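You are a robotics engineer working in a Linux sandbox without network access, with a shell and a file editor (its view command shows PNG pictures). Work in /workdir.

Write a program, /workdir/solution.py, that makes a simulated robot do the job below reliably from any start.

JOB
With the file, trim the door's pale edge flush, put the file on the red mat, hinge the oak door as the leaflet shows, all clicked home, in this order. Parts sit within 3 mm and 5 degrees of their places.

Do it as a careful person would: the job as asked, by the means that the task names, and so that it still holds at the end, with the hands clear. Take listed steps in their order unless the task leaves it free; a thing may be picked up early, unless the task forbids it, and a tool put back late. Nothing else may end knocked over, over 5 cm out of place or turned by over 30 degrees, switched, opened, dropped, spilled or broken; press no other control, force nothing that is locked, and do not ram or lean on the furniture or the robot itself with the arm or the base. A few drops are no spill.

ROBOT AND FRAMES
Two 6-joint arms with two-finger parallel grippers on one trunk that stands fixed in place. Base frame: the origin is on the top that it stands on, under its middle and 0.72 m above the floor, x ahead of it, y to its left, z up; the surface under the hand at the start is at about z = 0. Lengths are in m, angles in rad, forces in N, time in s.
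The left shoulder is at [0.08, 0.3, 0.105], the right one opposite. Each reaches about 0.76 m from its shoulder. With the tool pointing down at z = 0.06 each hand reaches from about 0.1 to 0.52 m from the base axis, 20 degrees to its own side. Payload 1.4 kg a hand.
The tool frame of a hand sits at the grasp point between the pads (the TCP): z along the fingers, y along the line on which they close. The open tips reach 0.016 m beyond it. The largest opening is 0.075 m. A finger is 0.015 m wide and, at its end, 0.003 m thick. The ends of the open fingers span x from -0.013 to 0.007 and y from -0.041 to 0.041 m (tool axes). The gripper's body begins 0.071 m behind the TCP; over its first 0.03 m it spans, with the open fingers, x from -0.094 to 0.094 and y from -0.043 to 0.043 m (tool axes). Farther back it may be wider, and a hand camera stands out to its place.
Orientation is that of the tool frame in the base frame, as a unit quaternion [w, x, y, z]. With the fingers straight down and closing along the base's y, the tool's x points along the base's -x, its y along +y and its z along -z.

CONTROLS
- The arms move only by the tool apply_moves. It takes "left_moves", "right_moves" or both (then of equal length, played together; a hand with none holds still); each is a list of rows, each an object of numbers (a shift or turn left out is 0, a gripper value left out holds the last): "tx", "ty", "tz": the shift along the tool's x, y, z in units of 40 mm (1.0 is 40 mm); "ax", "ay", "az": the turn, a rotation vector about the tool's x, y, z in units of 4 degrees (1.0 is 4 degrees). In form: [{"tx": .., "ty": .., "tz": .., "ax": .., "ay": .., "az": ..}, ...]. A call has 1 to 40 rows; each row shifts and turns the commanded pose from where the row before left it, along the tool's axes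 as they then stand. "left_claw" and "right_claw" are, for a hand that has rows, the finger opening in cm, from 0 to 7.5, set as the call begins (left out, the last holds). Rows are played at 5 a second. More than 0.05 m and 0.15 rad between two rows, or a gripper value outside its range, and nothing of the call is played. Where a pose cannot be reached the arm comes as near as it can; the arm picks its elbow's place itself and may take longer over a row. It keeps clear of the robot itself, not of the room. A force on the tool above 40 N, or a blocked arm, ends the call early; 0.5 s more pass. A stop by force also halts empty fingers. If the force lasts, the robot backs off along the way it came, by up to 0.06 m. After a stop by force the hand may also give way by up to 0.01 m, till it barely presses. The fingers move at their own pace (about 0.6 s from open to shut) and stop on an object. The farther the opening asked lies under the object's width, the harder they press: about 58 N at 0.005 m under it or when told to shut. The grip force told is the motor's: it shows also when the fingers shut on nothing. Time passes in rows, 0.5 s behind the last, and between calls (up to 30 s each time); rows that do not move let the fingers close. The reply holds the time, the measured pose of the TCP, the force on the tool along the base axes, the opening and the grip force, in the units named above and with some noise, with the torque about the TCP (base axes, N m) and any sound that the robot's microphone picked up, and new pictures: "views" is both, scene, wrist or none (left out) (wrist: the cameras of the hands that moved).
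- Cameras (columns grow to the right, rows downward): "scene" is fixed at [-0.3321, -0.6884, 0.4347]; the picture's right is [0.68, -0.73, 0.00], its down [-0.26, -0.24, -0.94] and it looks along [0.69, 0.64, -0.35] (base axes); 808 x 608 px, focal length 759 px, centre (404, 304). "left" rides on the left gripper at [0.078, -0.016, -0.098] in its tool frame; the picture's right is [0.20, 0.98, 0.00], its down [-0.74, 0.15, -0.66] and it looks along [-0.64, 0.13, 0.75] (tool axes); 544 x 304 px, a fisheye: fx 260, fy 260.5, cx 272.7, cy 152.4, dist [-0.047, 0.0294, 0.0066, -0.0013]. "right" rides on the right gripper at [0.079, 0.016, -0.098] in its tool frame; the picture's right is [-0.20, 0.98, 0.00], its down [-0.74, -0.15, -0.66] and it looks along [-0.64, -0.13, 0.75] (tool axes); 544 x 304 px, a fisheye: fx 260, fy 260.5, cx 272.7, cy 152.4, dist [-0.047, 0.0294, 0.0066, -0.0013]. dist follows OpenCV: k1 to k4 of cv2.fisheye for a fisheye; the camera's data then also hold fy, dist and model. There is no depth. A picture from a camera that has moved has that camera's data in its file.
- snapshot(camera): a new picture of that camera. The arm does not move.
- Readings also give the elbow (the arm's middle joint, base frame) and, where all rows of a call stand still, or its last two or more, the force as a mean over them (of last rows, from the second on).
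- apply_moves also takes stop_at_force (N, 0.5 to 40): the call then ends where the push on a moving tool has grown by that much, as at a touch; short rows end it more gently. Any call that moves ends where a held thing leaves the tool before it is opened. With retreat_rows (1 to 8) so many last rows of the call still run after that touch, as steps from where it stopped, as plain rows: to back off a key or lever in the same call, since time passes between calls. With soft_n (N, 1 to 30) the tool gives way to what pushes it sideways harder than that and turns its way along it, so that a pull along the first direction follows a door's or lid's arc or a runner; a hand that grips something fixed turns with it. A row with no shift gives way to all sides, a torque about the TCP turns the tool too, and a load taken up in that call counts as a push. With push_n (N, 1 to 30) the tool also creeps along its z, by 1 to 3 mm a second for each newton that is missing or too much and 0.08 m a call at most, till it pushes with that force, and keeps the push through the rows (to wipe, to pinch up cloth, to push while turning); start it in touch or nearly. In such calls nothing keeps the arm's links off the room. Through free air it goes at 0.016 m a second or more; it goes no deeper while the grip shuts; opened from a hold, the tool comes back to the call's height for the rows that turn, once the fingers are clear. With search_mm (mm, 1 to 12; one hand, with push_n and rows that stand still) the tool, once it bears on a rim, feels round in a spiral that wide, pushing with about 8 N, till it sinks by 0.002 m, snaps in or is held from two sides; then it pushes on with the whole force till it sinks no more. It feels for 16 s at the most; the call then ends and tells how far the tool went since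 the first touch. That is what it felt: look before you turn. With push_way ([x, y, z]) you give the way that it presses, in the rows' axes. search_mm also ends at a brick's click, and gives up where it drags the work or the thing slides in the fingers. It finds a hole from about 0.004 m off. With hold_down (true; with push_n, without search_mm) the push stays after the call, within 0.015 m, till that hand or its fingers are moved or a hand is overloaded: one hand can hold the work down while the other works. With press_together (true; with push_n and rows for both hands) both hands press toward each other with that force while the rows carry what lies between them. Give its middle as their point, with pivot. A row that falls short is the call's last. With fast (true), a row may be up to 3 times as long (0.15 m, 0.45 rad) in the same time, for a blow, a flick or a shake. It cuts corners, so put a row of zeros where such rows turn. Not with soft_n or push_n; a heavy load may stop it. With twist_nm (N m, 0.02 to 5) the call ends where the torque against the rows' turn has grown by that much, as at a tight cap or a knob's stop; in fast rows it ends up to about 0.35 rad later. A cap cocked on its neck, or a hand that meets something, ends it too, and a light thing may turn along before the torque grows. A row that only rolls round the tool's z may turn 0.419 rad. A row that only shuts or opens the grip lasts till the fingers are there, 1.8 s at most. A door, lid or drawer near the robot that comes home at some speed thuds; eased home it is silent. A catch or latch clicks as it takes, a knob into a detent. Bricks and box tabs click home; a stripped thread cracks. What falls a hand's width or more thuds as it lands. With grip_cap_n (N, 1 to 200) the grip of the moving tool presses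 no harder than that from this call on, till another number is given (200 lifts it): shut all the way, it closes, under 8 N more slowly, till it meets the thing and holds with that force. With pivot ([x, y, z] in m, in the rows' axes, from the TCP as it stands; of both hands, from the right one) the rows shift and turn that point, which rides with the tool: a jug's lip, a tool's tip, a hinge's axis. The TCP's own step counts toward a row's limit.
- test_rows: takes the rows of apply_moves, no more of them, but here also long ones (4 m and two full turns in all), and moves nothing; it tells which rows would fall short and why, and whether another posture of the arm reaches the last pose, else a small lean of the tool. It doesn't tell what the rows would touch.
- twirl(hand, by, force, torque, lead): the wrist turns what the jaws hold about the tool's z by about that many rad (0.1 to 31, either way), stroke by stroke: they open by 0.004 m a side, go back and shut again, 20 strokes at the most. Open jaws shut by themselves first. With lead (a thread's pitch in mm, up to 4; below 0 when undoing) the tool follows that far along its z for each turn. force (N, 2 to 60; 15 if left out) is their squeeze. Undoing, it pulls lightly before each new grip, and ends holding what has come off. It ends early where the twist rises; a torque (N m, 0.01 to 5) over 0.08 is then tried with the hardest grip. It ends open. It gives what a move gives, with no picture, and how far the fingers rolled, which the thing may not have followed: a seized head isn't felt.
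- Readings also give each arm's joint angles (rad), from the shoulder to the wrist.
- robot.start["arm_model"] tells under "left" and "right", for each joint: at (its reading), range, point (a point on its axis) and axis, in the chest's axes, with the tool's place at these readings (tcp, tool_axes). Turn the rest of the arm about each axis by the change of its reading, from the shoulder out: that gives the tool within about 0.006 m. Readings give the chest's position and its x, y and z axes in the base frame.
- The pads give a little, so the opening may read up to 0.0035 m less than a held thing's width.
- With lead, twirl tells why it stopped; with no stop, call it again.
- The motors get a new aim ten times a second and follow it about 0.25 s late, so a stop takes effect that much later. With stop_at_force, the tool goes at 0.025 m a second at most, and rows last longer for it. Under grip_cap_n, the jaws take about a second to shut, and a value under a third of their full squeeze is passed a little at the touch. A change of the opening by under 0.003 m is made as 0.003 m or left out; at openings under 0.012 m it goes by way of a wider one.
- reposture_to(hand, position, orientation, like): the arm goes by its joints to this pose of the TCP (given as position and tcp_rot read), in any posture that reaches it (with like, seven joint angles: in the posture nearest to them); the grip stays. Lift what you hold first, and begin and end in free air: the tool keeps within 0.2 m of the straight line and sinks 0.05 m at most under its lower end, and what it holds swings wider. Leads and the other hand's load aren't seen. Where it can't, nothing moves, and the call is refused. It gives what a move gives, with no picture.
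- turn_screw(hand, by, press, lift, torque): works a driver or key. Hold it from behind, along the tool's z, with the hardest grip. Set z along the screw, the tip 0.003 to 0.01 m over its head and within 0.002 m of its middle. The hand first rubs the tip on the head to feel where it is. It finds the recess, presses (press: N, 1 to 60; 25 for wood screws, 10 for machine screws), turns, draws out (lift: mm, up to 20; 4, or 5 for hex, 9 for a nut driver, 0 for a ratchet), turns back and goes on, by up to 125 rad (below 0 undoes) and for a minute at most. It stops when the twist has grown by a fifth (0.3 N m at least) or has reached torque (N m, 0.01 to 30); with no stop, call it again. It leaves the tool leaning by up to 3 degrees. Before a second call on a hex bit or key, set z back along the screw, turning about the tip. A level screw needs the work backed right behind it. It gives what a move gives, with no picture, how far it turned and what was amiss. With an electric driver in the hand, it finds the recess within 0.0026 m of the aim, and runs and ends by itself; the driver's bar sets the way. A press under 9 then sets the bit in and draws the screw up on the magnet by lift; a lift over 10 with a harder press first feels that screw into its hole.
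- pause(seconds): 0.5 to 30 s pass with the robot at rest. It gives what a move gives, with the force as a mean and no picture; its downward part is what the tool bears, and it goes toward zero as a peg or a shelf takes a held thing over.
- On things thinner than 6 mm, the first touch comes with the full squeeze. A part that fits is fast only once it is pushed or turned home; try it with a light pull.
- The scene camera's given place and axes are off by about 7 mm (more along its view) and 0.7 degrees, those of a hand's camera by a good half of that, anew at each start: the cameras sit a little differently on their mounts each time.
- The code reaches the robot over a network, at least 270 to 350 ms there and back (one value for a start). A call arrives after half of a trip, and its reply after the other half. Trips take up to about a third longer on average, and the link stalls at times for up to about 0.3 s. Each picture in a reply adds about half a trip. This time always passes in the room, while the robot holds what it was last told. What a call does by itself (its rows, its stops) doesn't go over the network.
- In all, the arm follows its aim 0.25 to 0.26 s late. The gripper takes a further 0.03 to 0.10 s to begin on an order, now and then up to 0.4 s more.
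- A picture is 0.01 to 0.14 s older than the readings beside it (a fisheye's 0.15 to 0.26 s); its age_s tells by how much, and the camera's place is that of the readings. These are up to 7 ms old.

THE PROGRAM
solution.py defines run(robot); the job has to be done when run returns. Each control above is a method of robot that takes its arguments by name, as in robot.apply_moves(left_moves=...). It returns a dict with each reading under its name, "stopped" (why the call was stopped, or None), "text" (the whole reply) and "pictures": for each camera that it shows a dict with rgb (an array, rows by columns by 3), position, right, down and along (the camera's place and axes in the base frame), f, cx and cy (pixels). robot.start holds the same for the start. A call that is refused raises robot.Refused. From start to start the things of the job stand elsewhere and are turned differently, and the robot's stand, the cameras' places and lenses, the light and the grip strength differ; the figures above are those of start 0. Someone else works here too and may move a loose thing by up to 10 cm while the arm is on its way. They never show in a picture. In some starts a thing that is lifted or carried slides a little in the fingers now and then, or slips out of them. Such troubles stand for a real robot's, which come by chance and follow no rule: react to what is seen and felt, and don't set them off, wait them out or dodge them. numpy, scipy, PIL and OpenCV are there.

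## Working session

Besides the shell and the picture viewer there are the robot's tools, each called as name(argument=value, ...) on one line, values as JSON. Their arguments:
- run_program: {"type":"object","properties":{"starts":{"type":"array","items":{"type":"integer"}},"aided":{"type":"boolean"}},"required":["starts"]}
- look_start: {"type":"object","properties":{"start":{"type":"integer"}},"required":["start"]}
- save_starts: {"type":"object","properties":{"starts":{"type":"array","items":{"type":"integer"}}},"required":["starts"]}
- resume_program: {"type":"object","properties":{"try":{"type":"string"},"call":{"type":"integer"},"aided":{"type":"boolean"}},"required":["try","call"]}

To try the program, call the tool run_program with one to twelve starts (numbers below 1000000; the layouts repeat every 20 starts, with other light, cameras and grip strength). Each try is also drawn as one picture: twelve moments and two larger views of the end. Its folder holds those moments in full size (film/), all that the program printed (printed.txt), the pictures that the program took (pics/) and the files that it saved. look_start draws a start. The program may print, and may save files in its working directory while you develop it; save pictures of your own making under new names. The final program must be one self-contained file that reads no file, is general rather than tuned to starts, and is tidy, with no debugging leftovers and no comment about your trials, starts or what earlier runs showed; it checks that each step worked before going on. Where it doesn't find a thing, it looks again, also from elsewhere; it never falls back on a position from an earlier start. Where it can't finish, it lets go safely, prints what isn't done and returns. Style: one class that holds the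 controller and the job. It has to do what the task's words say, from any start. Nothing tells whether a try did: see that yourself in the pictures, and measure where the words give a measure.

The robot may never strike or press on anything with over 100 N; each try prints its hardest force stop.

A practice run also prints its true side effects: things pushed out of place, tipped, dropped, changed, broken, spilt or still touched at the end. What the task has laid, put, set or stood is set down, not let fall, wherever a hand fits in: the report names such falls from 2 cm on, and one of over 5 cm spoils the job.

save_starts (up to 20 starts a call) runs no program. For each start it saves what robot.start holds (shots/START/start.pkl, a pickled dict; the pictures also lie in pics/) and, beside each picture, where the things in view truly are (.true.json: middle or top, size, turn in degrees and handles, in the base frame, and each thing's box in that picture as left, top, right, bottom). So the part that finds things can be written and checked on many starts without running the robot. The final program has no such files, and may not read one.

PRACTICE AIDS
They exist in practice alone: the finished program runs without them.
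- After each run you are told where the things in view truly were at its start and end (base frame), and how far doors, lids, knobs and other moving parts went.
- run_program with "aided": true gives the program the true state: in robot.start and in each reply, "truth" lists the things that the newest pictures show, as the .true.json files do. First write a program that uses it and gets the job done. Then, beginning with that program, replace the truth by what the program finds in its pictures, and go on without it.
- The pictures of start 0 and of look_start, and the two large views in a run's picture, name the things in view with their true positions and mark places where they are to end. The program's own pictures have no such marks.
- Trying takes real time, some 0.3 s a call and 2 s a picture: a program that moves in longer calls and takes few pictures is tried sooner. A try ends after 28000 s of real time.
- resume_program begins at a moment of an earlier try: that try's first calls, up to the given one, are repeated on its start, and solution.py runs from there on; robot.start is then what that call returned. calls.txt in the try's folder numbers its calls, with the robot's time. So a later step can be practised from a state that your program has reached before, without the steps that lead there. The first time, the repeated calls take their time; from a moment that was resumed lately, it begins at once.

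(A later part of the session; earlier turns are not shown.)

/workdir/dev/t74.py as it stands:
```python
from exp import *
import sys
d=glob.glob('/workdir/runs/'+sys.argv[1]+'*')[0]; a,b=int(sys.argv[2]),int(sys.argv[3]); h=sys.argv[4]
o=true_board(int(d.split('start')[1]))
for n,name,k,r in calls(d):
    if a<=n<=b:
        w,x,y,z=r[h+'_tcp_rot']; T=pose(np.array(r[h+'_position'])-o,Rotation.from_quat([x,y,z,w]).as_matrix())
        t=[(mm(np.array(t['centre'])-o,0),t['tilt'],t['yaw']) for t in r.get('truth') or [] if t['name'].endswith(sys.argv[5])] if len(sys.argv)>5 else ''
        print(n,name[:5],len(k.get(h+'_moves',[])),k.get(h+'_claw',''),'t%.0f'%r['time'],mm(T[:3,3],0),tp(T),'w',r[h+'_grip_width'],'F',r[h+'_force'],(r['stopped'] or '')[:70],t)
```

```bash
cd /workdir; grep -v -e "stroked" runs/031_start162/trace.txt | cut -c1-200 | tail -120
```

```text
20 v16 examine hinge [-119, 335, 18] t0 h0 share 0.28 err [-0.0, -0.3, 0.6] t0 y-90.0
22 v18 examine hinge [-119, 234, 18] t0 h0 share 0.31 err [0.2, -0.4, 0.3] t0 y-90.0
24 v20 examine pin [-185, 390, 11] t0 h76 share 0.35 err [1.2, 0.2, -1.2] t0 y4.0
26 v22 examine pin [1, 442, 12] t0 h37 share 0.36 err [0.6, -1.1, -0.2] t0 y-108.0
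28 v24 examine pin [0, 254, 17] t0 h-85 share 0.28 err [0.3, -0.7, -1.0] t0 y-90.0
30 v26 examine pin [0, 344, 18] t0 h-157 share 0.27 err [0.2, -0.6, -0.5] t0 y-90.0
32 v28 examine cover [74, 285, 19] t0 h180 share 0.49 err [-0.8, -0.3, 0.6] t0 y-90.0
34 v30 examine cover [74, 235, 19] t0 h-180 share 0.50 err [-0.5, -0.2, 0.2] t0 y-90.0
checkpoint trim call 34 real 264 wait 158 cpu 38
38 v33 examine file [2, -304, 29] t2 h29 share 0.65 err [-66.0, -37.4, 2.8] t1 y30.0
39 v34 hover file [-1, -307, 29] t2 h30 share 0.17 err [-68.8, -40.1, 2.8] t1 y30.0 moved [-3.1, -2.1, 0.0, 0.0, -0.0, 0.5]
44  shut miss [0.9, 0.6, 0.8, 0.3, -0.4, 0.1] w 0.0226
45    stretch [-0.15 -0.1 ] 52.5 1.239
46 v35  in hand [-1.7, -4.3, -6.0] share 0.12 agree 0.84 [-144, -126, 71] t9 h52 err [-49.1, -62.4, -5.0] t4 y52.0
47 v36  in hand [0.0, 0.0, 0.0] share 0.11 agree 0.89 [-142, -125, 70] t4 h53 err [-48.8, -62.3, 1.4] t1 y53.0
54    stretch [-0.1  -0.04] 52.5 1.737
55 v37  in hand [-1.1, -3.7, -5.0] share 0.11 agree 0.86 [-140, -74, 76] t9 h52 err [-48.0, -62.1, -4.6] t4 y52.0
56 v38  in hand [0.0, 0.0, 0.0] share 0.12 agree 0.88 [-142, -74, 69] t3 h52 err [-48.0, -62.2, 3.3] t2 y52.0
57 v39  in hand [0.0, 0.0, 0.0] share 0.09 agree 0.93 [5, -302, 46] t0 h30 err [-68.2, -39.3, 6.8] t5 y30.0
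58 v40  in hand [-0.3, -1.5, -2.0] share 0.16 agree 0.94 [3, -304, 43] t1 h30 err [-68.6, -39.7, 5.8] t4 y30.0
65 v42 examine file [5, -303, 29] t2 h29 share 0.62 err [-66.0, -36.8, 2.8] t1 y30.0
66 v43 hover file [2, -305, 29] t2 h29 share 0.17 err [-69.3, -39.5, 2.8] t1 y30.0 moved [-3.5, -2.3, 0.0, 0.0, -0.0, 0.3]
71  shut miss [1.6, 0.2, 0.6, 0.1, -0.4, 0.1] w 0.0226
72    stretch [-0.1  -0.04] 52.5 1.659
73 v44  in hand [-0.3, -0.7, -1.0] share 0.05 agree 0.85 [-143, -76, 69] t4 h53 err [-48.7, -63.1, -3.8] t3 y53.0
80    stretch [-0.06  0.01] 52.5 1.707
81 v45  in hand [-0.3, -0.7, -1.0] share 0.04 agree 0.78 [-143, -24, 75] t5 h52 err [-48.5, -62.4, -5.4] t3 y52.0
88    stretch [-0.01  0.06] 52.5 1.766
89 v46  in hand [0.0, 0.0, 0.0] share 0.05 agree 0.82 [-143, 26, 72] t3 h53 err [-48.3, -62.5, -3.6] t2 y53.0
96    stretch [0.04 0.1 ] 52.5 1.804
97 v47  in hand [0.0, 0.0, 0.0] share 0.05 agree 0.85 [-141, 76, 67] t3 h53 err [-48.4, -62.9, -2.6] t2 y53.0
104    stretch [0.1  0.15] 52.5 1.854
105 v48  in hand [0.0, 0.0, 0.0] share 0.03 agree 0.85 [-139, 126, 72] t3 h52 err [-48.8, -62.0, -4.1] t2 y52.0
117 v49  in hand [-1.3, -3.6, -5.0] share 0.13 agree 0.91 [-3, -307, 43] t3 h30 err [-70.0, -39.6, 2.1] t2 y30.0
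118 v50  in hand [-0.2, -0.7, -1.0] share 0.14 agree 0.93 [3, -304, 44] t0 h30 err [-69.0, -38.8, 5.7] t4 y30.0
127 ridges [0, 0, 0, 1, 3, 4, 2, 6, 6, 5, 6, 4, 1, 2, 1, 1, 1, 2, 2, 0, 0, 2, 0, 0, 3, 2, 2, 0, 2]
130 v55 examine file [7, -303, 29] t2 h29 share 0.63 err [-67.0, -37.7, 2.8] t1 y30.0
checkpoint hinge call 130 real 1199 wait 1083 cpu 49
130 PLAN hinge [-119, 335, 18] t0 h0 c 0.7 left g15/0.0 y0 p16 s0 -> [28, -85, 50] t0 h0 y-0 p16 s0 final
132 v56 hover hinge [-120, 335, 18] t0 h-0 share 0.25 err [-0.6, -0.4, 0.6] t0 y-90.0 moved [-0.6, 0.0, 0.0, 0.0, -0.0, -0.3]
135  shut miss [0.5, -0.4, -0.2, 0.0, -0.1, -0.0] w 0.0154
137    look v57 agree 0.87 twist [-2.1, 0.2, 4.0]
137 v57  in hand [-0.5, -0.8, 1.5] share 0.20 agree 0.87 [25, -85, 76] t1 h-0 err [-0.4, -0.1, 5.2] t0 y-90.0
138 v58  in hand [0.1, -0.0, -0.0] share 0.21 agree 0.90 [27, -83, 62] t1 h0 err [-1.4, 0.3, -0.1] t1 y-90.0
139 v59  in hand [0.3, 0.3, -0.7] share 0.18 agree 0.89 [28, -85, 70] t1 h-0 err [-2.0, -0.3, 0.6] t2 y-90.0
141 v60  in hand [0.2, -0.0, 0.1] share 0.20 agree 0.91 [27, -85, 51] t1 h0 err [-0.9, -0.2, -0.3] t1 y-90.0
141 v60   shake drift [-0.9, -1.3, -8.2] seen [-0.8, -0.2, -10.2, 0.6, 1.3, 0.3] agree 0.91 err [-0.9, -0.2, -0.3] t1 y-90.0
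142 v61  in hand [0.0, -0.1, 0.1] share 0.20 agree 0.91 [27, -85, 50] t0 h0 err [-1.0, -0.1, -0.2] t0 y-90.0
142 v61   shake drift [-0.8, 0.1, -0.4] seen [-0.8, -0.2, 0.5, -0.2, 0.4, 0.1] agree 0.91 err [-1.0, -0.1, -0.2] t0 y-90.0
   hinge push 16 False [0.6, -1.0, 16.8]
   hinge push 22 False [0.4, -0.2, 22.0]
   hinge push 28 False [0.8, -0.6, 26.3]
149 PLAN hinge [-119, 234, 18] t0 h0 c 0.4 left g15/0.0 y0 p8 s0 -> [28, 85, 50] t0 h0 y-0 p8 s0 final
150 v62 hover hinge [-119, 235, 18] t0 h0 share 0.26 err [-0.0, -0.3, 0.3] t0 y-90.0 moved [-0.2, 0.2, 0.0, 0.0, -0.0, -0.1]
152  shut miss [-0.2, 0.5, 0.3, 0.1, 0.0, 0.0] w 0.0154
154 !! stopped in row 9 (left hand): the held thing left the tool; the commanded pose is now the measured one
162 v67 examine hinge [-41, 190, 34] t21 h-0 share 0.31 err [0.2, 0.7, 0.3] t19 y-90.0
162 PLAN hinge [-41, 190, 34] t21 h-0 c 0.5 left g15/0.0 y-0 p-1 s0 -> [28, 85, 50] t0 h0 y-0 p20 s0 final
163 v68 hover hinge [-42, 190, 34] t21 h-0 share 0.27 err [-0.0, 0.6, 0.3] t19 y-90.0 moved [-0.2, -0.1, 0.0, -0.0, -0.0, 0.1]
168  shut miss [1.1, -0.3, -0.4, -0.1, -0.2, -0.2] w 0.0154
170 v69  in hand [-0.3, 0.1, -2.3] share 0.19 agree 0.90 [27, 85, 71] t2 h-0 err [-0.6, -0.0, 1.2] t2 y-90.0
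172 v70  in hand [0.5, -0.5, 3.4] share 0.18 agree 0.88 [27, 85, 53] t4 h0 err [-0.9, -0.2, 1.9] t5 y-90.0
172 v70   shake drift [0.6, -0.8, -6.7] seen [-1.0, -0.2, -7.8, 0.2, 4.1, 0.2] agree 0.88 err [-0.9, -0.2, 1.9] t5 y-90.0
173 v71  in hand [0.1, -0.0, 0.2] share 0.17 agree 0.93 [27, 85, 51] t0 h-0 err [-0.7, 0.1, 1.8] t1 y-90.0
173 v71   shake drift [-0.2, 0.9, 1.6] seen [-0.5, 0.1, 1.4, -0.1, 0.1, -0.0] agree 0.93 err [-0.7, 0.1, 1.8] t1 y-90.0
   hinge push 16 False [-0.3, -0.5, 15.6]
   hinge push 22 False [0.2, 0.2, 21.6]
   hinge push 28 False [-0.7, -0.3, 27.5]
180 PLAN pin [1, 442, 12] t0 h37 c 0.8 left g13/0.0 y82 p12 s-0 -> [18, -109, 53] t0 h-60 y-60 p12 s0 final
181 v72 hover pin [1, 442, 12] t0 h82 share 0.36 err [0.5, -0.7, -0.2] t0 y-108.0 moved [-0.1, 0.3, 0.0, 0.0, 0.0, 0.0]
186  shut miss [0.5, 0.3, -1.0, 0.0, 0.1, -0.2] w 0.0115
188    yaw -0.085 4.0 0.097
190 v74   shake drift [-0.7, 0.8, 0.9] seen [-1.7, 0.3, 0.0, 0.2, 0.4, -0.2] agree 0.83 err [-0.0, 1.7, -0.4] t0 y109.0
192 v75   shake drift [-4.3, -4.9, -2.5] seen [-6.1, -5.7, -2.7, -1.0, 1.0, -0.6] agree 0.78 err [-1.1, 2.2, -0.1] t1 y109.0
194    yaw -0.085 2.0 0.069
196 v77   shake drift [0.3, 1.2, 0.8] seen [-0.4, 1.2, -0.2, 0.3, 0.0, 0.2] agree 0.86 err [-0.8, 1.4, -0.6] t0 y110.0
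198 v78   shake drift [-8.6, -2.4, -3.3] seen [-11.4, -3.6, -2.7, -0.5, 1.7, -0.5] agree 0.87 err [-1.0, 2.9, -0.1] t2 y109.0
200    yaw -0.085 -1.0 0.041
208 v82 examine hinge [28, -84, 49] t0 h-7 share 0.28 err [-0.4, -0.0, -1.1] t0 y-97.0
208 PLAN hinge [28, -84, 49] t0 h-7 c 0.8 left g15/0.0 y-7 p20 s0 -> [28, -85, 50] t0 h0 y-0 p20 s0 final
209 v83 hover hinge [28, -84, 49] t0 h-7 share 0.20 err [-0.3, -0.3, -1.1] t0 y-97.0 moved [0.1, -0.3, 0.0, 0.0, 0.0, 0.0]
213  shut miss [0.5, -0.5, 1.6, -0.2, -0.1, 0.0] w 0.0154
215 !! stopped in row 5 (left hand): the held thing left the tool; the commanded pose is now the measured one
224 v88 examine hinge [-49, -309, 38] t41 h35 share -0.03 err [-78.2, -214.3, -3.3] t33 y-89.0
233 v96 examine hinge [-188, -71, 60] t47 h76 share 0.03 err [-229.7, 35.6, 9.4] t33 y-89.0
266 v121 examine hinge [-84, 173, 46] t57 h3 share -0.00 err [-111.9, 83.6, -5.8] t0 y-90.0
268 v123 examine hinge [-182, -90, 51] t59 h-103 share -0.02 err [-235.1, -30.8, 14.1] t33 y-89.0
270 v125 examine hinge [42, -132, 66] t24 h166 share -0.02 err [-30.7, -44.4, 34.1] t33 y-89.0
273    look v128 agree 0.00 twist [0.0, 0.0, 0.0]
302 v150 examine hinge [-12, -89, 67] t34 h89 share -0.02 err [-60.5, 19.4, 23.8] t33 y-89.0
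328 v169 examine hinge [-39, 173, 46] t56 h-179 share 0.02 err [-117.3, 81.9, -8.0] t0 y-90.0
330 v171 examine hinge [-191, -143, 61] t44 h84 share -0.03 err [-236.1, -35.3, 15.3] t33 y-89.0
333    look v174 agree 0.00 twist [0.0, 0.0, 0.0]
RESULT None
end call 347 real 2587 wait 2307 cpu 201
```

```bash
cd /workdir/dev; export OMP_NUM_THREADS=1; python t74.py 031_start162 183 226 left hinge | cut -c1-230; cat ../runs/031_start162/printed.txt | tail -20; ls ../runs/031_start162 | grep -v '^v' | head -30
```

```text
183 apply 1  t808 [-1, 442, 30] y81 p12 s1 w 0.0214 F [-0.1, 0.0, 0.2]  [([53, 85, 56], 0, -90.0), ([53, -85, 55], 1, -90.0)]
184 apply 1  t809 [-1, 440, 28] y81 p12 s1 w 0.0214 F [-0.5, 0.0, 0.3]  [([53, 85, 56], 0, -90.0), ([53, -85, 55], 1, -90.0)]
185 apply 1  t810 [0, 442, 29] y81 p12 s0 w 0.0214 F [0.4, 1.2, 0.7]  [([53, 85, 56], 0, -90.0), ([53, -85, 55], 1, -90.0)]
186 apply 5 0.0 t812 [-1, 442, 29] y81 p12 s1 w 0.0115 F [0.7, 0.9, -0.4]  [([53, 85, 56], 0, -90.0), ([53, -85, 55], 1, -90.0)]
187 apply 5  t814 [0, 442, 49] y81 p12 s1 w 0.0115 F [-0.5, -0.8, -0.2]  [([53, 85, 56], 0, -90.0), ([53, -85, 55], 1, -90.0)]
188 apply 25  t820 [16, -109, 87] y-61 p12 s-1 w 0.0115 F [1.0, -1.5, -0.2]  [([53, 85, 56], 0, -90.0), ([53, -85, 55], 1, -90.0)]
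189 apply 2  t822 [19, -111, 84] y-61 p13 s-1 w 0.0115 F [1.3, -0.9, 0.0]  [([53, 85, 56], 0, -90.0), ([53, -85, 55], 1, -90.0)]
190 apply 14  t826 [18, -110, 81] y-61 p12 s-1 w 0.0115 F [-1.7, 1.5, 5.2]  [([53, 85, 56], 0, -90.0), ([52, -85, 56], 0, -90.0)]
191 apply 40  t835 [17, -115, 79] y-62 p13 s-2 w 0.0115 F [-0.6, -0.1, 2.4]  [([53, 86, 56], 0, -90.0), ([53, -84, 56], 0, -89.0)]
192 apply 8  t837 [15, -116, 79] y-62 p13 s-2 w 0.0115 F [0.4, -2.0, 6.3]  [([53, 86, 56], 0, -90.0), ([53, -84, 56], 0, -90.0)]
193 apply 12  t841 [17, -117, 102] y-62 p14 s-2 w 0.0115 F [-2.0, 2.0, -0.5]  [([53, 86, 56], 0, -90.0), ([53, -85, 56], 0, -93.0)]
194 apply 5  t843 [18, -108, 88] y-61 p12 s-1 w 0.0115 F [1.3, -1.5, 0.2]  [([53, 86, 56], 0, -90.0), ([53, -85, 56], 0, -93.0)]
195 apply 2  t844 [19, -110, 85] y-61 p13 s-0 w 0.0115 F [1.5, -0.4, 0.1]  [([53, 86, 56], 0, -90.0), ([53, -85, 56], 0, -93.0)]
196 apply 14  t848 [17, -110, 82] y-61 p12 s-1 w 0.0115 F [0.7, -0.6, 7.5]  [([53, 86, 56], 0, -90.0), ([53, -85, 56], 0, -93.0)]
197 apply 40  t857 [10, -114, 80] y-62 p12 s-3 w 0.0115 F [1.6, -1.5, 3.4]  [([53, 86, 56], 0, -90.0), ([53, -86, 56], 0, -94.0)]
198 apply 8  t859 [9, -114, 79] y-62 p12 s-3 w 0.0115 F [-1.2, -0.3, 4.0]  [([53, 86, 56], 0, -90.0), ([53, -86, 56], 0, -95.0)]
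199 apply 12  t863 [10, -115, 104] y-62 p14 s-2 w 0.0115 F [-0.9, 1.2, -0.6]  [([53, 86, 56], 0, -90.0), ([53, -87, 55], 1, -97.0)]
200 apply 5  t865 [21, -105, 93] y-61 p13 s-1 w 0.0115 F [1.0, -1.8, 0.3]  [([53, 86, 56], 0, -90.0), ([53, -87, 55], 1, -97.0)]
201 apply 21  t871 [-92, -90, 91] y-1 p11 s-1 w 0.0115 F [0.2, -0.9, 0.2]  [([53, 86, 56], 0, -90.0), ([53, -87, 55], 1, -97.0)]
202 apply 3  t872 [-93, -91, 83] y-1 p11 s-1 w 0.0115 F [0.3, -0.1, 0.7]  [([53, 86, 56], 0, -90.0), ([53, -87, 55], 1, -97.0)]
203 apply 4  t874 [-93, -88, 79] y-1 p11 s-0 w 0.0115 F [-0.1, 0.5, 3.0]  [([53, 86, 56], 0, -90.0), ([53, -87, 56], 0, -97.0)]
204 apply 3  t875 [-92, -89, 80] y-1 p11 s-1 w 0.0115 F [-0.1, -0.4, 0.3]  [([53, 86, 56], 0, -90.0), ([53, -87, 56], 0, -97.0)]
205 apply 5 2.6 t877 [-93, -89, 80] y-1 p11 s-1 w 0.0264 F [-0.6, 0.4, 0.3]  [([53, 86, 56], 0, -90.0), ([53, -87, 56], 0, -97.0)]
206 apply 6  t880 [-91, -89, 113] y-1 p11 s-1 w 0.0264 F [1.3, -1.1, 1.2]  [([53, 86, 56], 0, -90.0), ([53, -87, 56], 0, -97.0)]
207 apply 29 7.5 t886 [45, -59, 109] y-87 p22 s-0 w 0.0749 F [1.0, -0.4, 1.2]  [([53, 86, 56], 0, -90.0), ([53, -87, 56], 0, -97.0)]
208 apply 28 7.5 t893 [24, -95, 109] y3 p20 s-0 w 0.0749 F [1.1, -1.4, 0.6]  [([53, 86, 56], 0, -90.0), ([53, -87, 56], 0, -97.0)]
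209 apply 8 2.4 t897 [43, -85, 109] y-8 p20 s-1 w 0.024 F [2.2, -0.9, 1.0]  [([53, 86, 56], 0, -90.0), ([53, -87, 56], 0, -97.0)]
210 apply 4  t899 [42, -85, 78] y-8 p20 s-1 w 0.024 F [2.4, -1.9, 1.0]  [([53, 86, 56], 0, -90.0), ([53, -87, 56], 0, -97.0)]
211 apply 1  t900 [43, -84, 76] y-8 p20 s-1 w 0.024 F [1.2, -0.3, 0.4]  [([53, 86, 56], 0, -90.0), ([53, -87, 56], 0, -97.0)]
212 apply 1  t901 [42, -84, 77] y-8 p20 s-0 w 0.024 F [-0.9, 2.3, -2.3]  [([53, 86, 56], 0, -90.0), ([53, -87, 56], 0, -97.0)]
213 apply 5 0.0 t903 [43, -85, 78] y-8 p20 s-1 w 0.0154 F [0.2, 0.1, 0.1]  [([53, 86, 56], 0, -90.0), ([53, -87, 56], 0, -97.0)]
214 apply 5  t905 [44, -85, 103] y-8 p20 s-1 w 0.0154 F [-0.8, 0.8, -0.8]  [([53, 86, 56], 0, -90.0), ([53, -88, 81], 0, -97.0)]
215 apply 6  t906 [43, -86, 103] y-1 p20 s-1 w 0.0 F [1.1, -1.3, 0.6] stopped in row 5 (left hand): the held thing left the tool; the comman [([53, 86, 56], 0, -90.0), ([52, -83, 47], 33, -89.0)]
216 apply 3  t908 [43, -86, 103] y-1 p20 s-1 w 0.0 F [-0.6, -0.4, 0.4]  [([53, 86, 56], 0, -90.0), ([52, -83, 47], 33, -89.0)]
217 apply 5 6.0 t910 [43, -85, 103] y-1 p20 s-1 w 0.06 F [-0.8, -1.1, -0.6]  [([53, 86, 56], 0, -90.0), ([52, -83, 47], 33, -89.0)]
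218 apply 5  t912 [44, -84, 133] y-1 p20 s-1 w 0.06 F [-1.9, 1.0, -1.5]  [([53, 86, 56], 0, -90.0), ([52, -83, 47], 33, -89.0)]
219 apply 29 7.5 t919 [31, -4, 142] y-92 p22 s0 w 0.0749 F [0.8, -0.7, 0.8]  [([53, 86, 56], 0, -90.0), ([52, -83, 47], 33, -89.0)]
220 apply 20 7.5 t925 [-30, -44, 145] y-43 p21 s-1 w 0.0749 F [0.2, -1.2, 0.8]  [([53, 86, 56], 0, -90.0), ([52, -83, 47], 33, -89.0)]
221 apply 16 7.5 t929 [-40, -100, 147] y-2 p21 s-1 w 0.0749 F [-0.4, 1.1, -1.0]  [([53, 86, 56], 0, -90.0), ([52, -83, 47], 33, -89.0)]
222 apply 25  t945 [-107, 340, 180] y19 p4 s0 w 0.0749 F [2.0, -0.3, 1.1]  [([53, 86, 56], 0, -90.0), ([52, -83, 47], 33, -89.0)]
223 apply 0  t950 [-108, 340, 180] y19 p4 s0 w 0.0749 F [-0.1, 0.3, 0.6]  [([53, 86, 56], 0, -90.0), ([52, -83, 47], 33, -89.0)]
224 apply 0  t956 [-108, 340, 180] y19 p4 s0 w 0.0749 F [0.6, 0.8, 1.3]  [([53, 86, 56], 0, -90.0), ([52, -83, 47], 33, -89.0)]
225 apply 0  t961 [-108, 340, 180] y19 p4 s0 w 0.0749 F [-0.1, -0.2, 0.8]  [([53, 86, 56], 0, -90.0), ([52, -83, 47], 33, -89.0)]
226 apply 0  t965 [-108, 340, 180] y19 p4 s0 w 0.0749 F [-0.1, -0.2, -0.4]  [([53, 86, 56], 0, -90.0), ([52, -83, 47], 33, -89.0)]
Not done: not every hinge is fitted, and the steps after that are left.
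RESULT None
 end call 347 real 2587 wait 2307 cpu 201

calls.txt
ck_hinge.pkl
ck_p130.pkl
ck_p149.pkl
ck_p162.pkl
ck_p180.pkl
ck_p208.pkl
ck_trim.pkl
film
film.png
log.pkl
pics
printed.txt
prof
solution.py
trace.txt
```

```bash
cd /workdir; for s in 161; do echo == $s; grep -v -e "in hand" runs/031_start$s/trace.txt | cut -c1-190 | tail -n +9; done
```

```text
== 161
checkpoint trim call 34 real 258 wait 158 cpu 38
39 v33 examine file [-7, -314, 29] t2 h32 share 0.74 err [-73.5, -49.9, 2.8] t1 y30.0
41 v34 hover file [-2, -308, 29] t2 h29 share 0.19 err [-69.9, -40.3, 2.8] t1 y30.0 moved [5.7, 6.1, 0.0, -0.0, 0.0, -3.0]
45  shut miss [0.1, 0.7, 0.0, 0.0, -0.2, -0.4] w 0.0226
46    stretch [-0.15 -0.1 ] 12.5 1.978
49    stroked [4.6, 7.2, 2.5, 2.1, -0.7, -1.4]
54    stretch [-0.1  -0.04] 37.5 1.197
66 v41 examine file [-6, -313, 29] t2 h32 share 0.75 err [-73.1, -49.5, 2.8] t1 y30.0
68 v42 hover file [-2, -305, 29] t2 h32 share 0.17 err [-68.5, -41.4, 2.8] t1 y30.0 moved [4.2, 8.8, 0.0, -0.0, -0.0, 0.5]
70  shut miss [-0.7, -0.4, -0.2, -0.3, 0.2, -0.3] w 0.0226
71    stretch [-0.1  -0.04] 42.5 0.969
74    stroked [13.3, 24.1, 14.0, 6.6, -1.5, -4.1]
75    stroked [5.0, 21.8, 11.2, 5.9, -1.4, -4.1]
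76    stroked [1.8, 20.8, 10.6, 5.8, -1.1, -4.0]
77    stroked [-3.2, 19.0, 5.8, 5.4, 0.3, -4.1]
78    stroked [-0.2, 21.9, 7.1, 6.0, -0.0, -3.5]
79    stretch [-0.06  0.01] 52.5 0.871
87    stretch [-0.01  0.06] 57.5 1.054
95    stretch [0.04 0.1 ] 67.5 1.392
101    stroked [1.6, -7.5, -2.0, -2.0, -1.0, -0.4]
102    stroked [0.1, -7.5, -2.1, -2.0, -0.6, -0.2]
103    stretch [0.1  0.15] 67.5 1.391
114    stroked [0.2, -7.2, -3.1, -1.7, -0.3, -0.3]
125 ridges [0, 0, 1, 2, 3, 3, 4, 4, 8, 7, 5, 2, 2, 2, 2, 1, 2, 2, 2, 1, 0, 1, 0, 1, 1, 2, 3, 4, 2]
127 v53 examine file [-6, -314, 29] t2 h32 share 0.76 err [-73.8, -50.1, 2.8] t1 y30.0
checkpoint hinge call 127 real 1210 wait 1099 cpu 49
127 PLAN hinge [-119, 235, 18] t0 h-0 c 3.0 left g15/0.4 y-0 p24 s0 -> [28, -85, 50] t0 h0 y-0 p24 s0 final
128 v54 hover hinge [-120, 235, 18] t0 h-0 share 0.20 err [-0.3, -0.6, 0.4] t0 y-90.0 moved [-0.4, -0.3, 0.0, -0.0, 0.0, -0.1]
133  shut miss [2.1, -0.2, 3.4, -0.2, -0.9, -0.6] w 0.0154
135    look v55 agree 0.95 twist [-2.0, 0.1, -2.4]
139 v58   shake drift [-2.1, -1.3, -5.3] seen [-0.4, 0.2, -7.8, 0.1, -3.0, 0.2] agree 0.97 err [-1.0, -0.8, 0.0] t6 y-89.0
140 v59   shake drift [-1.1, -1.0, 1.4] seen [0.1, -0.4, 1.8, -0.3, 0.2, -0.0] agree 0.97 err [-1.2, -0.4, 0.2] t2 y-90.0
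143 PLAN hinge [-119, 335, 18] t0 h-0 c 2.7 left g15/0.4 y-0 p-4 s-0 -> [28, 85, 50] t0 h0 y-0 p-4 s0 final
144 v60 hover hinge [-119, 335, 18] t0 h-0 share 0.19 err [0.3, -0.5, 0.8] t0 y-90.0 moved [-0.0, -0.3, 0.0, 0.0, -0.0, 0.2]
148  shut miss [-0.3, 0.4, 1.0, 0.3, -0.4, 0.1] w 0.0157
152 v62   shake drift [0.5, -0.0, -7.5] seen [-0.2, -0.5, -8.9, 0.8, -0.5, -0.1] agree 0.91 err [-1.5, -1.6, 0.9] t2 y-90.0
153 v63   shake drift [-1.4, -1.7, 1.1] seen [-0.6, -0.5, 1.4, -0.1, 0.1, 0.2] agree 0.89 err [-1.9, -1.5, 0.9] t1 y-90.0
156 PLAN pin [0, 255, 18] t0 h-152 c 1.1 left g13/0.4 y-17 p20 s-0 -> [18, -109, 53] t0 h-60 y-60 p20 s0 final
157 v64 hover pin [0, 254, 18] t0 h-17 share 0.30 err [-0.2, -0.6, -0.4] t0 y-90.0 moved [0.0, -0.2, 0.0, 0.0, 0.0, 0.0]
161  shut miss [-0.4, -0.3, -0.4, -0.2, 0.1, -0.1] w 0.011
164    yaw -0.085 0.5 0.207
166 v67   shake drift [0.9, -0.4, -2.9] seen [-0.9, 0.6, -4.8, 0.7, 0.2, -0.1] agree 0.88 err [-1.7, 0.5, -0.2] t1 y-133.0
167 v68   shake drift [-1.7, 0.0, -1.7] seen [-0.7, 0.4, -1.3, 0.2, 0.4, -0.1] agree 0.90 err [-1.7, -0.5, -0.6] t0 y-133.0
168 !!  heard: snap
168    push 18 [0.2, -1.7, -3.0] F [-0.1, 0.6, 13.8]
172 PLAN pin [0, 300, 17] t0 h147 c 0.9 left g13/0.4 y-3 p16 s0 -> [18, -61, 53] t0 h-60 y-60 p16 s0 final
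173 v69 hover pin [0, 299, 17] t0 h-3 share 0.44 err [0.2, -0.7, -1.0] t0 y-90.0 moved [0.1, -0.4, 0.0, 0.0, 0.0, 0.0]
176  shut miss [-0.3, -0.3, -0.2, 0.0, 0.1, -0.3] w 0.011
181 v72   shake drift [0.8, -1.3, -4.7] seen [-0.2, 0.0, -6.8, 0.4, 0.4, -0.0] agree 0.94 err [-1.2, -1.0, -1.2] t1 y-147.0
182 v73   shake drift [0.3, 0.2, -0.5] seen [-0.2, -0.0, -0.4, 0.2, -0.0, -0.2] agree 0.92 err [-1.2, -1.0, -1.6] t1 y-147.0
183 !!  heard: snap
183    push 18 [0.5, -2.0, -3.4] F [0.1, -0.4, 15.5]
187 PLAN pin [1, 344, 18] t0 h131 c 0.5 left g13/0.0 y11 p-0 s0 -> [18, 61, 53] t0 h-60 y-60 p0 s0 final
188 v74 hover pin [0, 344, 18] t0 h11 share 0.40 err [0.0, -0.6, -0.5] t0 y-90.0 moved [-0.5, 0.1, 0.0, 0.0, 0.0, 0.0]
191  shut miss [-0.1, 0.3, -0.8, 0.0, 0.1, -0.2] w 0.0113
193    yaw 0.085 1.5 0.169
195 v76   shake drift [3.1, 2.9, 0.3] seen [3.8, 4.4, -0.2, 0.8, -0.4, 0.3] agree 0.91 err [-1.6, 0.2, -0.6] t1 y-161.0
196 v77   shake drift [1.4, 3.6, -3.4] seen [1.1, 2.6, -4.0, 0.6, 0.8, 0.1] agree 0.90 err [-1.1, 0.7, -0.4] t1 y-161.0
197 v78   shake drift [0.1, 0.9, -0.2] seen [-0.1, 0.8, -0.2, 0.3, 0.3, 0.0] agree 0.92 err [-0.1, -0.2, -0.6] t0 y-161.0
198    push 18 [0.6, 0.0, -2.6] F [-0.7, -0.5, 15.2]
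199 !!  heard: snap
199    push 22 [0.7, 0.0, -5.9] F [-1.7, 0.5, 18.6]
203 PLAN pin [-185, 249, 11] t0 h75 c 9.1 left g13/3.2 y0 p-32 s0 -> [-50, 290, 30] t0 h-90 y-90 p-32 s0 stage
204 v79 hover pin [-185, 249, 11] t0 h0 share 0.51 err [0.5, -0.4, -1.1] t0 y-127.0 moved [-0.1, -0.4, 0.0, 0.0, 0.0, 0.0]
209  shut miss [-3.3, 0.4, 2.8, 0.2, 1.2, 0.2] w 0.0113
218 v82 examine pin [-49, 291, 29] t0 h-10 share 0.24 err [0.1, -0.1, -1.3] t0 y141.0
218 PLAN pin [-49, 291, 29] t0 h-10 c 0.3 left g13/0.0 y-10 p4 s-0 -> [18, 109, 53] t0 h-45 y-45 p4 s0 final
219 v83 hover pin [-48, 291, 29] t0 h-10 share 0.38 err [0.6, -0.3, -1.3] t0 y141.0 moved [0.4, -0.2, 0.0, 0.0, 0.0, 0.0]
222  shut miss [0.4, 0.3, -1.4, 0.2, 0.1, 0.4] w 0.0113
226 v85   shake drift [-1.8, 4.4, -0.7] seen [-1.6, 4.8, -2.1, 0.9, 0.9, 0.2] agree 0.91 err [0.4, -3.1, -2.5] t1 y106.0
230 v87   shake drift [-1.1, 2.0, -0.9] seen [-1.6, 2.2, -2.0, 0.6, 0.4, -0.0] agree 0.87 err [0.7, -3.1, -2.4] t1 y106.0
231 v88   shake drift [-1.9, 3.4, -0.2] seen [-1.4, 3.8, -0.1, 0.9, 0.3, 0.0] agree 0.88 err [0.6, -3.2, -2.5] t1 y106.0
232    push 18 [0.8, 0.0, 1.4] F [0.0, 0.1, 18.5]
233    push 22 [0.9, 0.1, 1.8] F [0.2, -0.9, 21.6]
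234    push 26 [0.8, 0.2, 1.9] F [0.2, -0.2, 25.8]
236 v89   shake drift [-0.5, 3.1, 0.5] seen [-1.3, 2.1, 0.5, 0.7, 0.0, 0.0] agree 0.89 err [0.7, -2.9, -2.6] t1 y106.0
237    push 18 [0.5, -0.5, 1.4] F [0.7, 0.8, 17.7]
238    push 22 [0.3, -0.9, 1.8] F [-0.9, -0.6, 21.5]
239    push 26 [0.1, -1.1, 1.9] F [0.4, -0.6, 25.3]
248    tap [ 9.81 -7.62  7.97]
249 !! stopped in row 4 (left hand): the force on the tool passed its limit at 40 N (the readings are from after the stop); the commanded pose is now the measured one
255    tap [-10.11   0.62   1.8 ]
256 !! stopped in row 3 (left hand): the force on the tool passed its limit at 40 N (the readings are from after the stop); the commanded pose is now the measured one
263    tap [-8.08 13.64 -9.63]
266 v94 examine pin [11, 108, 60] t148 h37 share 0.10 err [-8.1, 47.4, 8.9] t1 y-161.0
271 v99 examine pin [-127, 164, 47] t90 h-4 share 0.05 err [-145.1, 103.8, -4.8] t1 y-161.0
273 v101 examine pin [57, 38, 29] t145 h-64 share -0.05 err [38.0, -21.5, -22.6] t1 y-161.0
291 v115 examine pin [25, 98, 47] t114 h-77 share 0.04 err [5.5, 39.2, -4.7] t1 y-161.0
293 v117 examine pin [129, 57, 29] t33 h14 share -0.11 err [64.0, -39.0, 3.0] t91 y33.0
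296 v119 examine pin [120, -169, 29] t22 h26 share -0.10 err [102.0, -58.8, -23.6] t0 y-133.0
298 v121 examine pin [88, 54, 23] t90 h67 share -0.10 err [22.2, -41.5, -2.1] t91 y33.0
300 v123 examine pin [74, -163, 31] t0 h35 share -0.06 err [55.9, -52.8, -22.3] t0 y-133.0
302 v125 examine pin [78, -98, 28] t38 h33 share 0.00 err [60.2, 12.2, -24.5] t0 y-133.0
306    look v128 agree 0.57 twist [0.1, 0.2, 0.1]
320 v138 examine pin [128, -236, 29] t180 h-43 share 0.03 err [110.2, -126.3, -21.8] t0 y-133.0
323 v140 examine pin [-5, 302, 28] t144 h-42 share -0.02 err [-71.7, 206.8, 4.4] t91 y33.0
332 v147 examine pin [12, 108, 60] t152 h36 share 0.08 err [-7.7, 47.8, 9.5] t1 y-161.0
335 v149 examine pin [75, -171, 29] t23 h4 share -0.07 err [57.0, -60.7, -23.8] t0 y-133.0
338 v151 examine pin [11, 102, 61] t118 h76 share 0.06 err [-8.4, 41.1, 9.5] t1 y-161.0
340    look v153 agree 0.33 twist [-0.3, -0.2, -0.4]
341    look v154 agree 0.00 twist [0.0, 0.0, 0.0]
354 v164 examine pin [130, -229, 32] t143 h-23 share 0.02 err [111.1, -119.2, -19.2] t0 y-133.0
365 v172 examine pin [-165, 138, 48] t90 h88 share 0.06 err [-184.0, 79.2, -3.7] t1 y-161.0
367 v174 examine pin [10, 103, 61] t117 h74 share 0.09 err [-8.9, 41.7, 9.6] t1 y-161.0
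377 v182 examine pin [123, 71, 29] t41 h4 share -0.10 err [58.0, -24.9, 3.4] t91 y33.0
379 v184 examine pin [32, 104, 54] t77 h-11 share 0.03 err [-33.2, 8.2, 29.1] t91 y33.0
381 v186 examine pin [85, 67, 30] t52 h-4 share -0.05 err [20.2, -29.5, 4.0] t91 y33.0
384 v188 examine pin [75, -117, 29] t0 h-21 share -0.08 err [57.5, -7.0, -24.5] t0 y-133.0
402 v201 examine pin [67, 53, 29] t0 h-2 share -0.04 err [0.5, -42.8, 2.6] t91 y33.0
404 v203 examine pin [-167, -109, 29] t0 h35 share -0.02 err [-184.7, 0.9, -24.3] t0 y-133.0
407 v205 examine pin [-5, 303, 29] t147 h-39 share -0.03 err [-71.9, 207.6, 4.4] t91 y33.0
410 v207 examine pin [130, -230, 31] t146 h-34 share 0.02 err [111.6, -119.5, -19.9] t0 y-133.0
420 v214 examine pin [31, 105, 55] t74 h-11 share 0.04 err [-34.4, 9.2, 29.8] t91 y33.0
422 v216 examine pin [11, 108, 61] t149 h31 share 0.09 err [-8.6, 47.8, 9.8] t1 y-161.0
424 v218 examine pin [12, 108, 60] t148 h40 share 0.10 err [-7.9, 47.8, 9.4] t1 y-161.0
426    look v220 agree 0.33 twist [-0.2, -0.3, -0.3]
427    look v221 agree 0.00 twist [0.0, 0.0, 0.0]
CAPPED
end call 429 real 3005 wait 2720 cpu 210
```

```bash
cd /workdir; for s in 170; do echo == $s; grep -v -e "in hand" -e stroked -e "hover" runs/031_start$s/trace.txt | cut -c1-170 | tail -n +2; done
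```

```text
== 170
15    look v11 agree 0.77 twist [0.8, 2.3, -2.0]
17    look v13 agree 0.83 twist [1.6, 2.1, -2.1]
19 v15 examine hinge [-119, 234, 18] t0 h0 share 0.33 err [-0.0, -0.4, 0.5] t0 y-90.0
21 v17 examine hinge [-53, 448, 17] t21 h-70 share 0.27 err [1.5, -0.1, 0.4] t23 y-159.0
23 v19 examine pin [-192, 217, 7] t90 h174 share 0.50 err [0.3, -0.9, 1.4] t91 y83.0
25 v21 examine pin [-111, 345, 17] t0 h-169 share 0.34 err [0.6, -0.6, -0.9] t0 y138.0
27 v23 examine pin [-184, -65, 12] t0 h-31 share 0.37 err [0.8, -0.5, -0.4] t0 y33.0
29 v25 examine pin [0, 255, 18] t0 h67 share 0.31 err [0.3, -0.4, -0.6] t0 y-90.0
31 v27 examine cover [-190, 310, 10] t30 h-8 share 0.25 err [1.2, -0.9, -0.7] t29 y84.0
33 v29 examine cover [-188, 250, 10] t32 h-0 share 0.26 err [0.2, -0.3, -0.7] t31 y-89.0
checkpoint trim call 33 real 269 wait 164 cpu 39
37 v32 examine file [1, -305, 29] t2 h29 share 0.69 err [-67.0, -37.7, 2.8] t1 y30.0
43  shut miss [2.5, 2.1, 0.7, 0.2, -0.8, 0.3] w 0.0224
44    stretch [-0.15 -0.1 ] 52.5 1.223
52    stretch [-0.1  -0.04] 52.5 1.228
60    stretch [-0.06  0.01] 52.5 1.24
68    stretch [-0.01  0.06] 52.5 1.259
76    stretch [0.04 0.1 ] 52.5 1.321
85    stretch [0.1  0.15] 72.5 8.077
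99 v44 examine file [8, -301, 29] t2 h30 share 0.67 err [-67.0, -37.0, 2.8] t1 y30.0
105  shut miss [0.9, 0.2, 0.9, 0.1, -0.2, -0.1] w 0.0224
106    stretch [0.1  0.15] 57.5 1.696
107 !! stopped in row 4 (right hand): the held thing left the tool; the commanded pose is now the measured one
115 v50 examine file [13, -288, 28] t2 h32 share 0.67 err [-64.5, -40.4, 2.8] t1 y33.0
121  shut miss [0.8, 1.4, 0.8, 0.1, -0.3, 0.3] w 0.0224
122    stretch [0.1  0.15] 57.5 1.779
144 ridges [0, 0, 0, 1, 2, 1, 2, 2, 7, 7, 3, 1, 0, 1, 1, 1, 0, 1, 0, 0, 0, 1, 0, 0, 1, 1, 4, 3, 1]
147 v58 examine file [7, -305, 29] t2 h29 share 0.68 err [-66.9, -36.9, 2.8] t1 y30.0
checkpoint hinge call 147 real 1274 wait 1156 cpu 53
147 PLAN hinge [-119, 234, 18] t0 h0 c 0.6 left g15/0.0 y0 p12 s0 -> [28, -85, 50] t0 h0 y-0 p12 s0 final
152  shut miss [0.3, 0.1, -0.2, -0.0, 0.2, -0.1] w 0.0152
156 v61   shake drift [-0.8, 0.8, 2.3] seen [-1.8, 1.3, 1.3, 0.2, -0.5, 0.2] agree 0.89 err [-2.1, -0.7, 1.0] t1 y-90.0
158 v62   shake drift [-0.8, -1.5, -8.8] seen [-1.1, -1.1, -9.5, 0.3, 0.8, 0.2] agree 0.90 err [-1.7, -0.5, 1.7] t1 y-90.0
159 v63   shake drift [-1.0, -0.4, 0.9] seen [-1.6, -1.0, 1.6, -0.0, 0.7, 0.0] agree 0.89 err [-1.8, -1.0, 0.8] t0 y-90.0
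162 PLAN hinge [-53, 448, 17] t21 h-70 c 6.4 left g15/0.0 y-69 p-26 s-21 -> [28, 85, 50] t0 h-105 y-105 p-24 s0 stage
168  shut miss [-3.6, 3.3, 7.5, 1.6, 1.4, -0.3] w 0.0
173 v66 examine hinge [-63, 453, 12] t0 h-71 share 0.29 err [0.7, -0.7, 1.1] t1 y-160.0
173 PLAN hinge [-63, 453, 12] t0 h-71 c 1.3 left g15/0.0 y-71 p4 s0 -> [28, 85, 50] t0 h0 y-0 p4 s0 final
179  shut miss [-0.2, 0.6, -0.1, 0.0, -0.1, -0.0] w 0.0155
183 v69   shake drift [0.3, 2.3, 3.2] seen [-0.1, 1.9, 2.1, 0.3, 0.1, 0.2] agree 0.92 err [-1.4, -0.0, 1.6] t2 y-90.0
185 v70   shake drift [-1.5, 3.4, 2.0] seen [-1.6, 3.7, 2.1, 0.9, 0.5, 0.3] agree 0.83 err [-0.9, -0.6, 1.4] t2 y-90.0
187 v71   shake drift [-0.3, 0.8, -8.1] seen [-0.4, 0.7, -8.5, 0.1, 0.1, 0.1] agree 0.85 err [-0.8, -0.8, 1.9] t1 y-90.0
188 v72   shake drift [-0.5, -1.1, 1.8] seen [-0.7, -1.2, 2.4, -0.2, 1.1, 0.1] agree 0.87 err [-0.8, -0.2, 1.5] t1 y-90.0
191 PLAN pin [-184, -65, 12] t0 h-31 c 0.8 right g13/0.0 y-1 p16 s-0 -> [18, -109, 53] t0 h45 y45 p16 s0 final
196  shut miss [0.1, 0.7, 0.1, -0.3, 0.2, 0.0] w 0.0112
198    yaw -0.085 -5.5 0.128
200 v75   shake drift [3.1, -0.1, -4.3] seen [1.5, -0.3, -6.6, -0.5, 0.1, 0.1] agree 0.89 err [-0.8, 1.7, -1.0] t1 y80.0
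201 v76   shake drift [-1.2, 1.3, -1.1] seen [-0.8, 0.7, -0.5, -0.3, 0.1, 0.3] agree 0.91 err [-0.8, 1.7, -1.6] t1 y80.0
202    push 18 [1.7, 1.1, -0.1] F [0.7, 1.0, 18.6]
203    push 22 [1.1, 0.7, -0.5] F [0.6, 1.4, 22.2]
204    push 26 [1.4, 0.4, -0.9] F [0.2, 0.7, 25.9]
206 v77   shake drift [-0.5, 0.5, 1.1] seen [-0.7, 0.5, 1.2, 0.3, 0.4, 0.1] agree 0.88 err [-0.7, 1.5, -0.9] t0 y80.0
207    push 18 [2.1, 0.8, 3.4] F [0.3, -0.9, 18.9]
208    push 22 [1.0, 0.9, 2.9] F [0.7, -0.6, 22.8]
209    push 26 [1.3, 1.1, 2.0] F [1.7, 0.9, 27.4]
219    tap [0.19 0.03 5.75]
220 !!  heard: snap
220    push 18 [1.5, -0.2, 2.7] F [-0.5, -1.5, 20.3]
222 PLAN pin [-111, 345, 17] t0 h-169 c 0.7 left g13/0.0 y41 p8 s0 -> [18, -61, 53] t0 h-30 y-30 p8 s0 final
228  shut miss [1.6, 1.7, 0.4, 0.4, -0.3, -0.0] w 0.0116
232 v81   shake drift [1.2, 0.6, 1.1] seen [0.3, 1.5, -0.0, 0.3, 0.2, 0.1] agree 0.83 err [-3.7, 2.5, -0.4] t1 y67.0
234 v82   shake drift [-1.6, 2.9, -4.8] seen [-0.9, 3.8, -6.3, 0.9, 0.9, 0.1] agree 0.77 err [-1.6, 4.5, -1.7] t1 y67.0
235 v83   shake drift [-2.0, 2.5, -1.2] seen [-2.9, 1.2, -0.2, 0.4, 0.8, -0.1] agree 0.77 err [-2.9, 2.2, -1.0] t0 y67.0
236 !!  heard: snap
236    push 18 [1.4, -0.2, -2.9] F [-0.9, 0.4, 16.9]
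240 PLAN pin [0, 255, 18] t0 h67 c 0.5 left g13/0.0 y7 p0 s0 -> [18, 61, 53] t0 h-60 y-60 p0 s0 final
244  shut miss [-0.1, -0.4, -0.2, 0.0, 0.0, 0.1] w 0.0116
246    yaw 0.085 0.5 0.281
248 v86   shake drift [0.4, 0.8, -3.0] seen [-0.6, 0.5, -4.2, 0.3, 0.4, -0.2] agree 0.91 err [-0.4, 1.5, -0.6] t1 y-157.0
249 v87   shake drift [-0.2, 0.6, -2.1] seen [-0.4, 0.5, -1.9, 0.2, 0.3, 0.1] agree 0.91 err [-0.4, 1.5, -0.5] t1 y-157.0
250 !!  heard: snap
250    push 18 [0.7, 0.7, -3.4] F [0.7, 1.8, 16.6]
254 PLAN pin [-192, 217, 7] t90 h174 c 11.9 left g15/4.8 y-38 p0 s0 -> [-45, 385, 24] t90 h-0 y13 p-0 s0 stage
257 v90 examine pin [-199, 221, 11] t0 h48 share -0.05 err [72.3, -4.1, 3.0] t91 y83.0
264 v95 examine pin [-196, 275, 8] t90 h-69 share -0.02 err [74.6, 50.8, 1.2] t91 y83.0
274 v103 examine pin [-271, 225, 9] t90 h174 share 0.52 err [1.3, -0.1, 1.7] t91 y83.0
274 PLAN pin [-271, 225, 9] t90 h174 c inf left g13/0.0 y-6 p-90 s-0 -> [-90, -90, 60] t180 h135 y-45 p0 s-0 stage
276 v105 examine pin [-271, 225, 7] t90 h-5 share 0.57 err [0.9, 0.2, 0.2] t91 y83.0
276 PLAN pin [-271, 225, 7] t90 h-5 c inf left g13/0.0 y-5 p-90 s-0 -> [-90, -90, 60] t180 h135 y-45 p0 s-0 stage
277 !!  left hand out of reach, approached as far as the arm can: row 3 (row 3: the arm would meet the robot's body; short by 0.005 m and 0.0 rad)
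278 !!  left hand out of reach, approached as far as the arm can: row 4 (row 4: the arm would meet the robot's body; short by 0.007 m and 0.0 rad)
278 v105 examine pin False share 0.00 no truth
283 !!  left hand out of reach, approached as far as the arm can: row 10 (row 10: joint 4 at its end (1 is at the shoulder); short by 0.003 m and 0.0 rad)
284 v108 examine pin [-271, 225, 7] t90 h174 share 0.53 err [1.2, 0.1, 0.5] t91 y83.0
284 PLAN pin [-271, 225, 7] t90 h174 c inf left g13/0.0 y-6 p-90 s-0 -> [-90, -90, 60] t180 h135 y-45 p0 s-0 stage
286 !!  left hand out of reach, approached as far as the arm can: row 4 (row 4: the arm would meet the robot's body; short by 0.009 m and 0.0 rad)
286 v109 examine pin [-271, 225, 6] t90 h-7 share 0.58 err [0.9, 0.2, -0.7] t91 y83.0
286 PLAN pin [-271, 225, 6] t90 h-7 c inf left g13/0.0 y-7 p-90 s-0 -> [-90, -90, 60] t180 h120 y-60 p0 s-0 stage
287 !!  left hand out of reach, approached as far as the arm can: row 4 (row 4: the arm would meet the robot's body; short by 0.017 m and 0.017 rad)
288 !!  left hand out of reach, approached as far as the arm can: row 4 (row 4: the arm would meet the robot's body; short by 0.018 m and 0.0 rad)
288 v109 examine pin False share 0.00 no truth
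293 !!  left hand out of reach, approached as far as the arm can: row 11 (row 11: the arm would meet the robot's body; short by 0.01 m and 0.0 rad)
294 !!  left hand out of reach, approached as far as the arm can: row 6 (row 6: the arm would meet the robot's body; short by 0.014 m and 0.0 rad)
294 v111 examine pin False share 0.00 no truth
304 v119 examine pin [-121, -174, 24] t90 h-3 share -0.02 err [-140.6, -64.4, -27.8] t0 y80.0
306 v121 examine pin [-166, -149, 48] t90 h-88 share 0.00 err [-183.7, -40.4, -3.6] t0 y80.0
316 v129 examine pin [56, -31, 53] t70 h-78 share -0.07 err [38.1, 30.2, 0.2] t0 y67.0
317    look v130 agree 0.45 twist [-0.3, 0.3, -0.5]
318    look v131 agree 0.00 twist [0.0, 0.0, 0.0]
318 v131 examine pin [97, 639, 6] t90 h18 share -0.11 err [368.7, 414.2, -0.9] t91 y83.0
320 v133 examine pin [-162, -131, 47] t90 h-1 share -0.00 err [-181.2, -21.2, -5.5] t0 y80.0
337 v146 examine pin [122, -108, 23] t90 h-83 share -0.09 err [103.7, 0.7, -28.5] t0 y80.0
339 v148 examine pin [102, -126, 24] t90 h-31 share -0.01 err [85.6, -15.7, -27.5] t0 y80.0
342 v150 examine pin [-40, -323, 30] t90 h-140 share 0.05 err [-56.9, -212.7, -21.8] t0 y80.0
345 v152 examine pin [-7, 300, 30] t143 h-13 share -0.04 err [-25.4, 240.3, -20.7] t1 y-157.0
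347 v154 examine pin [34, 104, 55] t71 h-11 share 0.07 err [17.3, 43.5, 2.3] t1 y-157.0
350 v156 examine pin [37, -289, 30] t130 h-67 share 0.04 err [18.9, -178.2, -20.9] t0 y80.0
351    look v157 agree 0.89 twist [-1.0, 1.4, -3.6]
352 v158 examine pin [96, -129, 24] t90 h-115 share -0.06 err [78.5, -18.0, -27.6] t0 y79.0
363 v166 examine pin [-162, 141, 46] t90 h94 share 0.11 err [108.6, -82.7, 39.4] t91 y83.0
365    look v168 agree 0.04 twist [-0.0, 0.2, 0.1]
366    look v169 agree 0.00 twist [0.0, 0.0, 0.0]
381 v179 examine pin [-100, -492, 9] t47 h-63 share -0.12 err [-117.5, -382.3, -43.3] t0 y79.0
384 v181 examine pin [-7, 299, 30] t145 h-15 share -0.03 err [-25.7, 239.6, -20.7] t1 y-157.0
386 v183 examine pin [11, 106, 61] t35 h81 share 0.02 err [-6.9, 47.1, 8.1] t1 y-157.0
396 v191 examine pin [35, 162, 45] t111 h-179 share 0.01 err [18.0, 102.4, -6.8] t1 y-157.0
405    look v198 agree 0.45 twist [0.0, 0.0, 0.1]
406    look v199 agree 0.00 twist [0.0, 0.0, 0.0]
406 v199 examine pin [100, 653, 5] t75 h93 share -0.10 err [370.9, 428.7, -2.1] t91 y83.0
408 v201 examine pin [-162, 141, 46] t90 h96 share 0.10 err [108.6, -82.5, 39.4] t91 y83.0
CAPPED
end call 424 real 3001 wait 2664 cpu 254
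```

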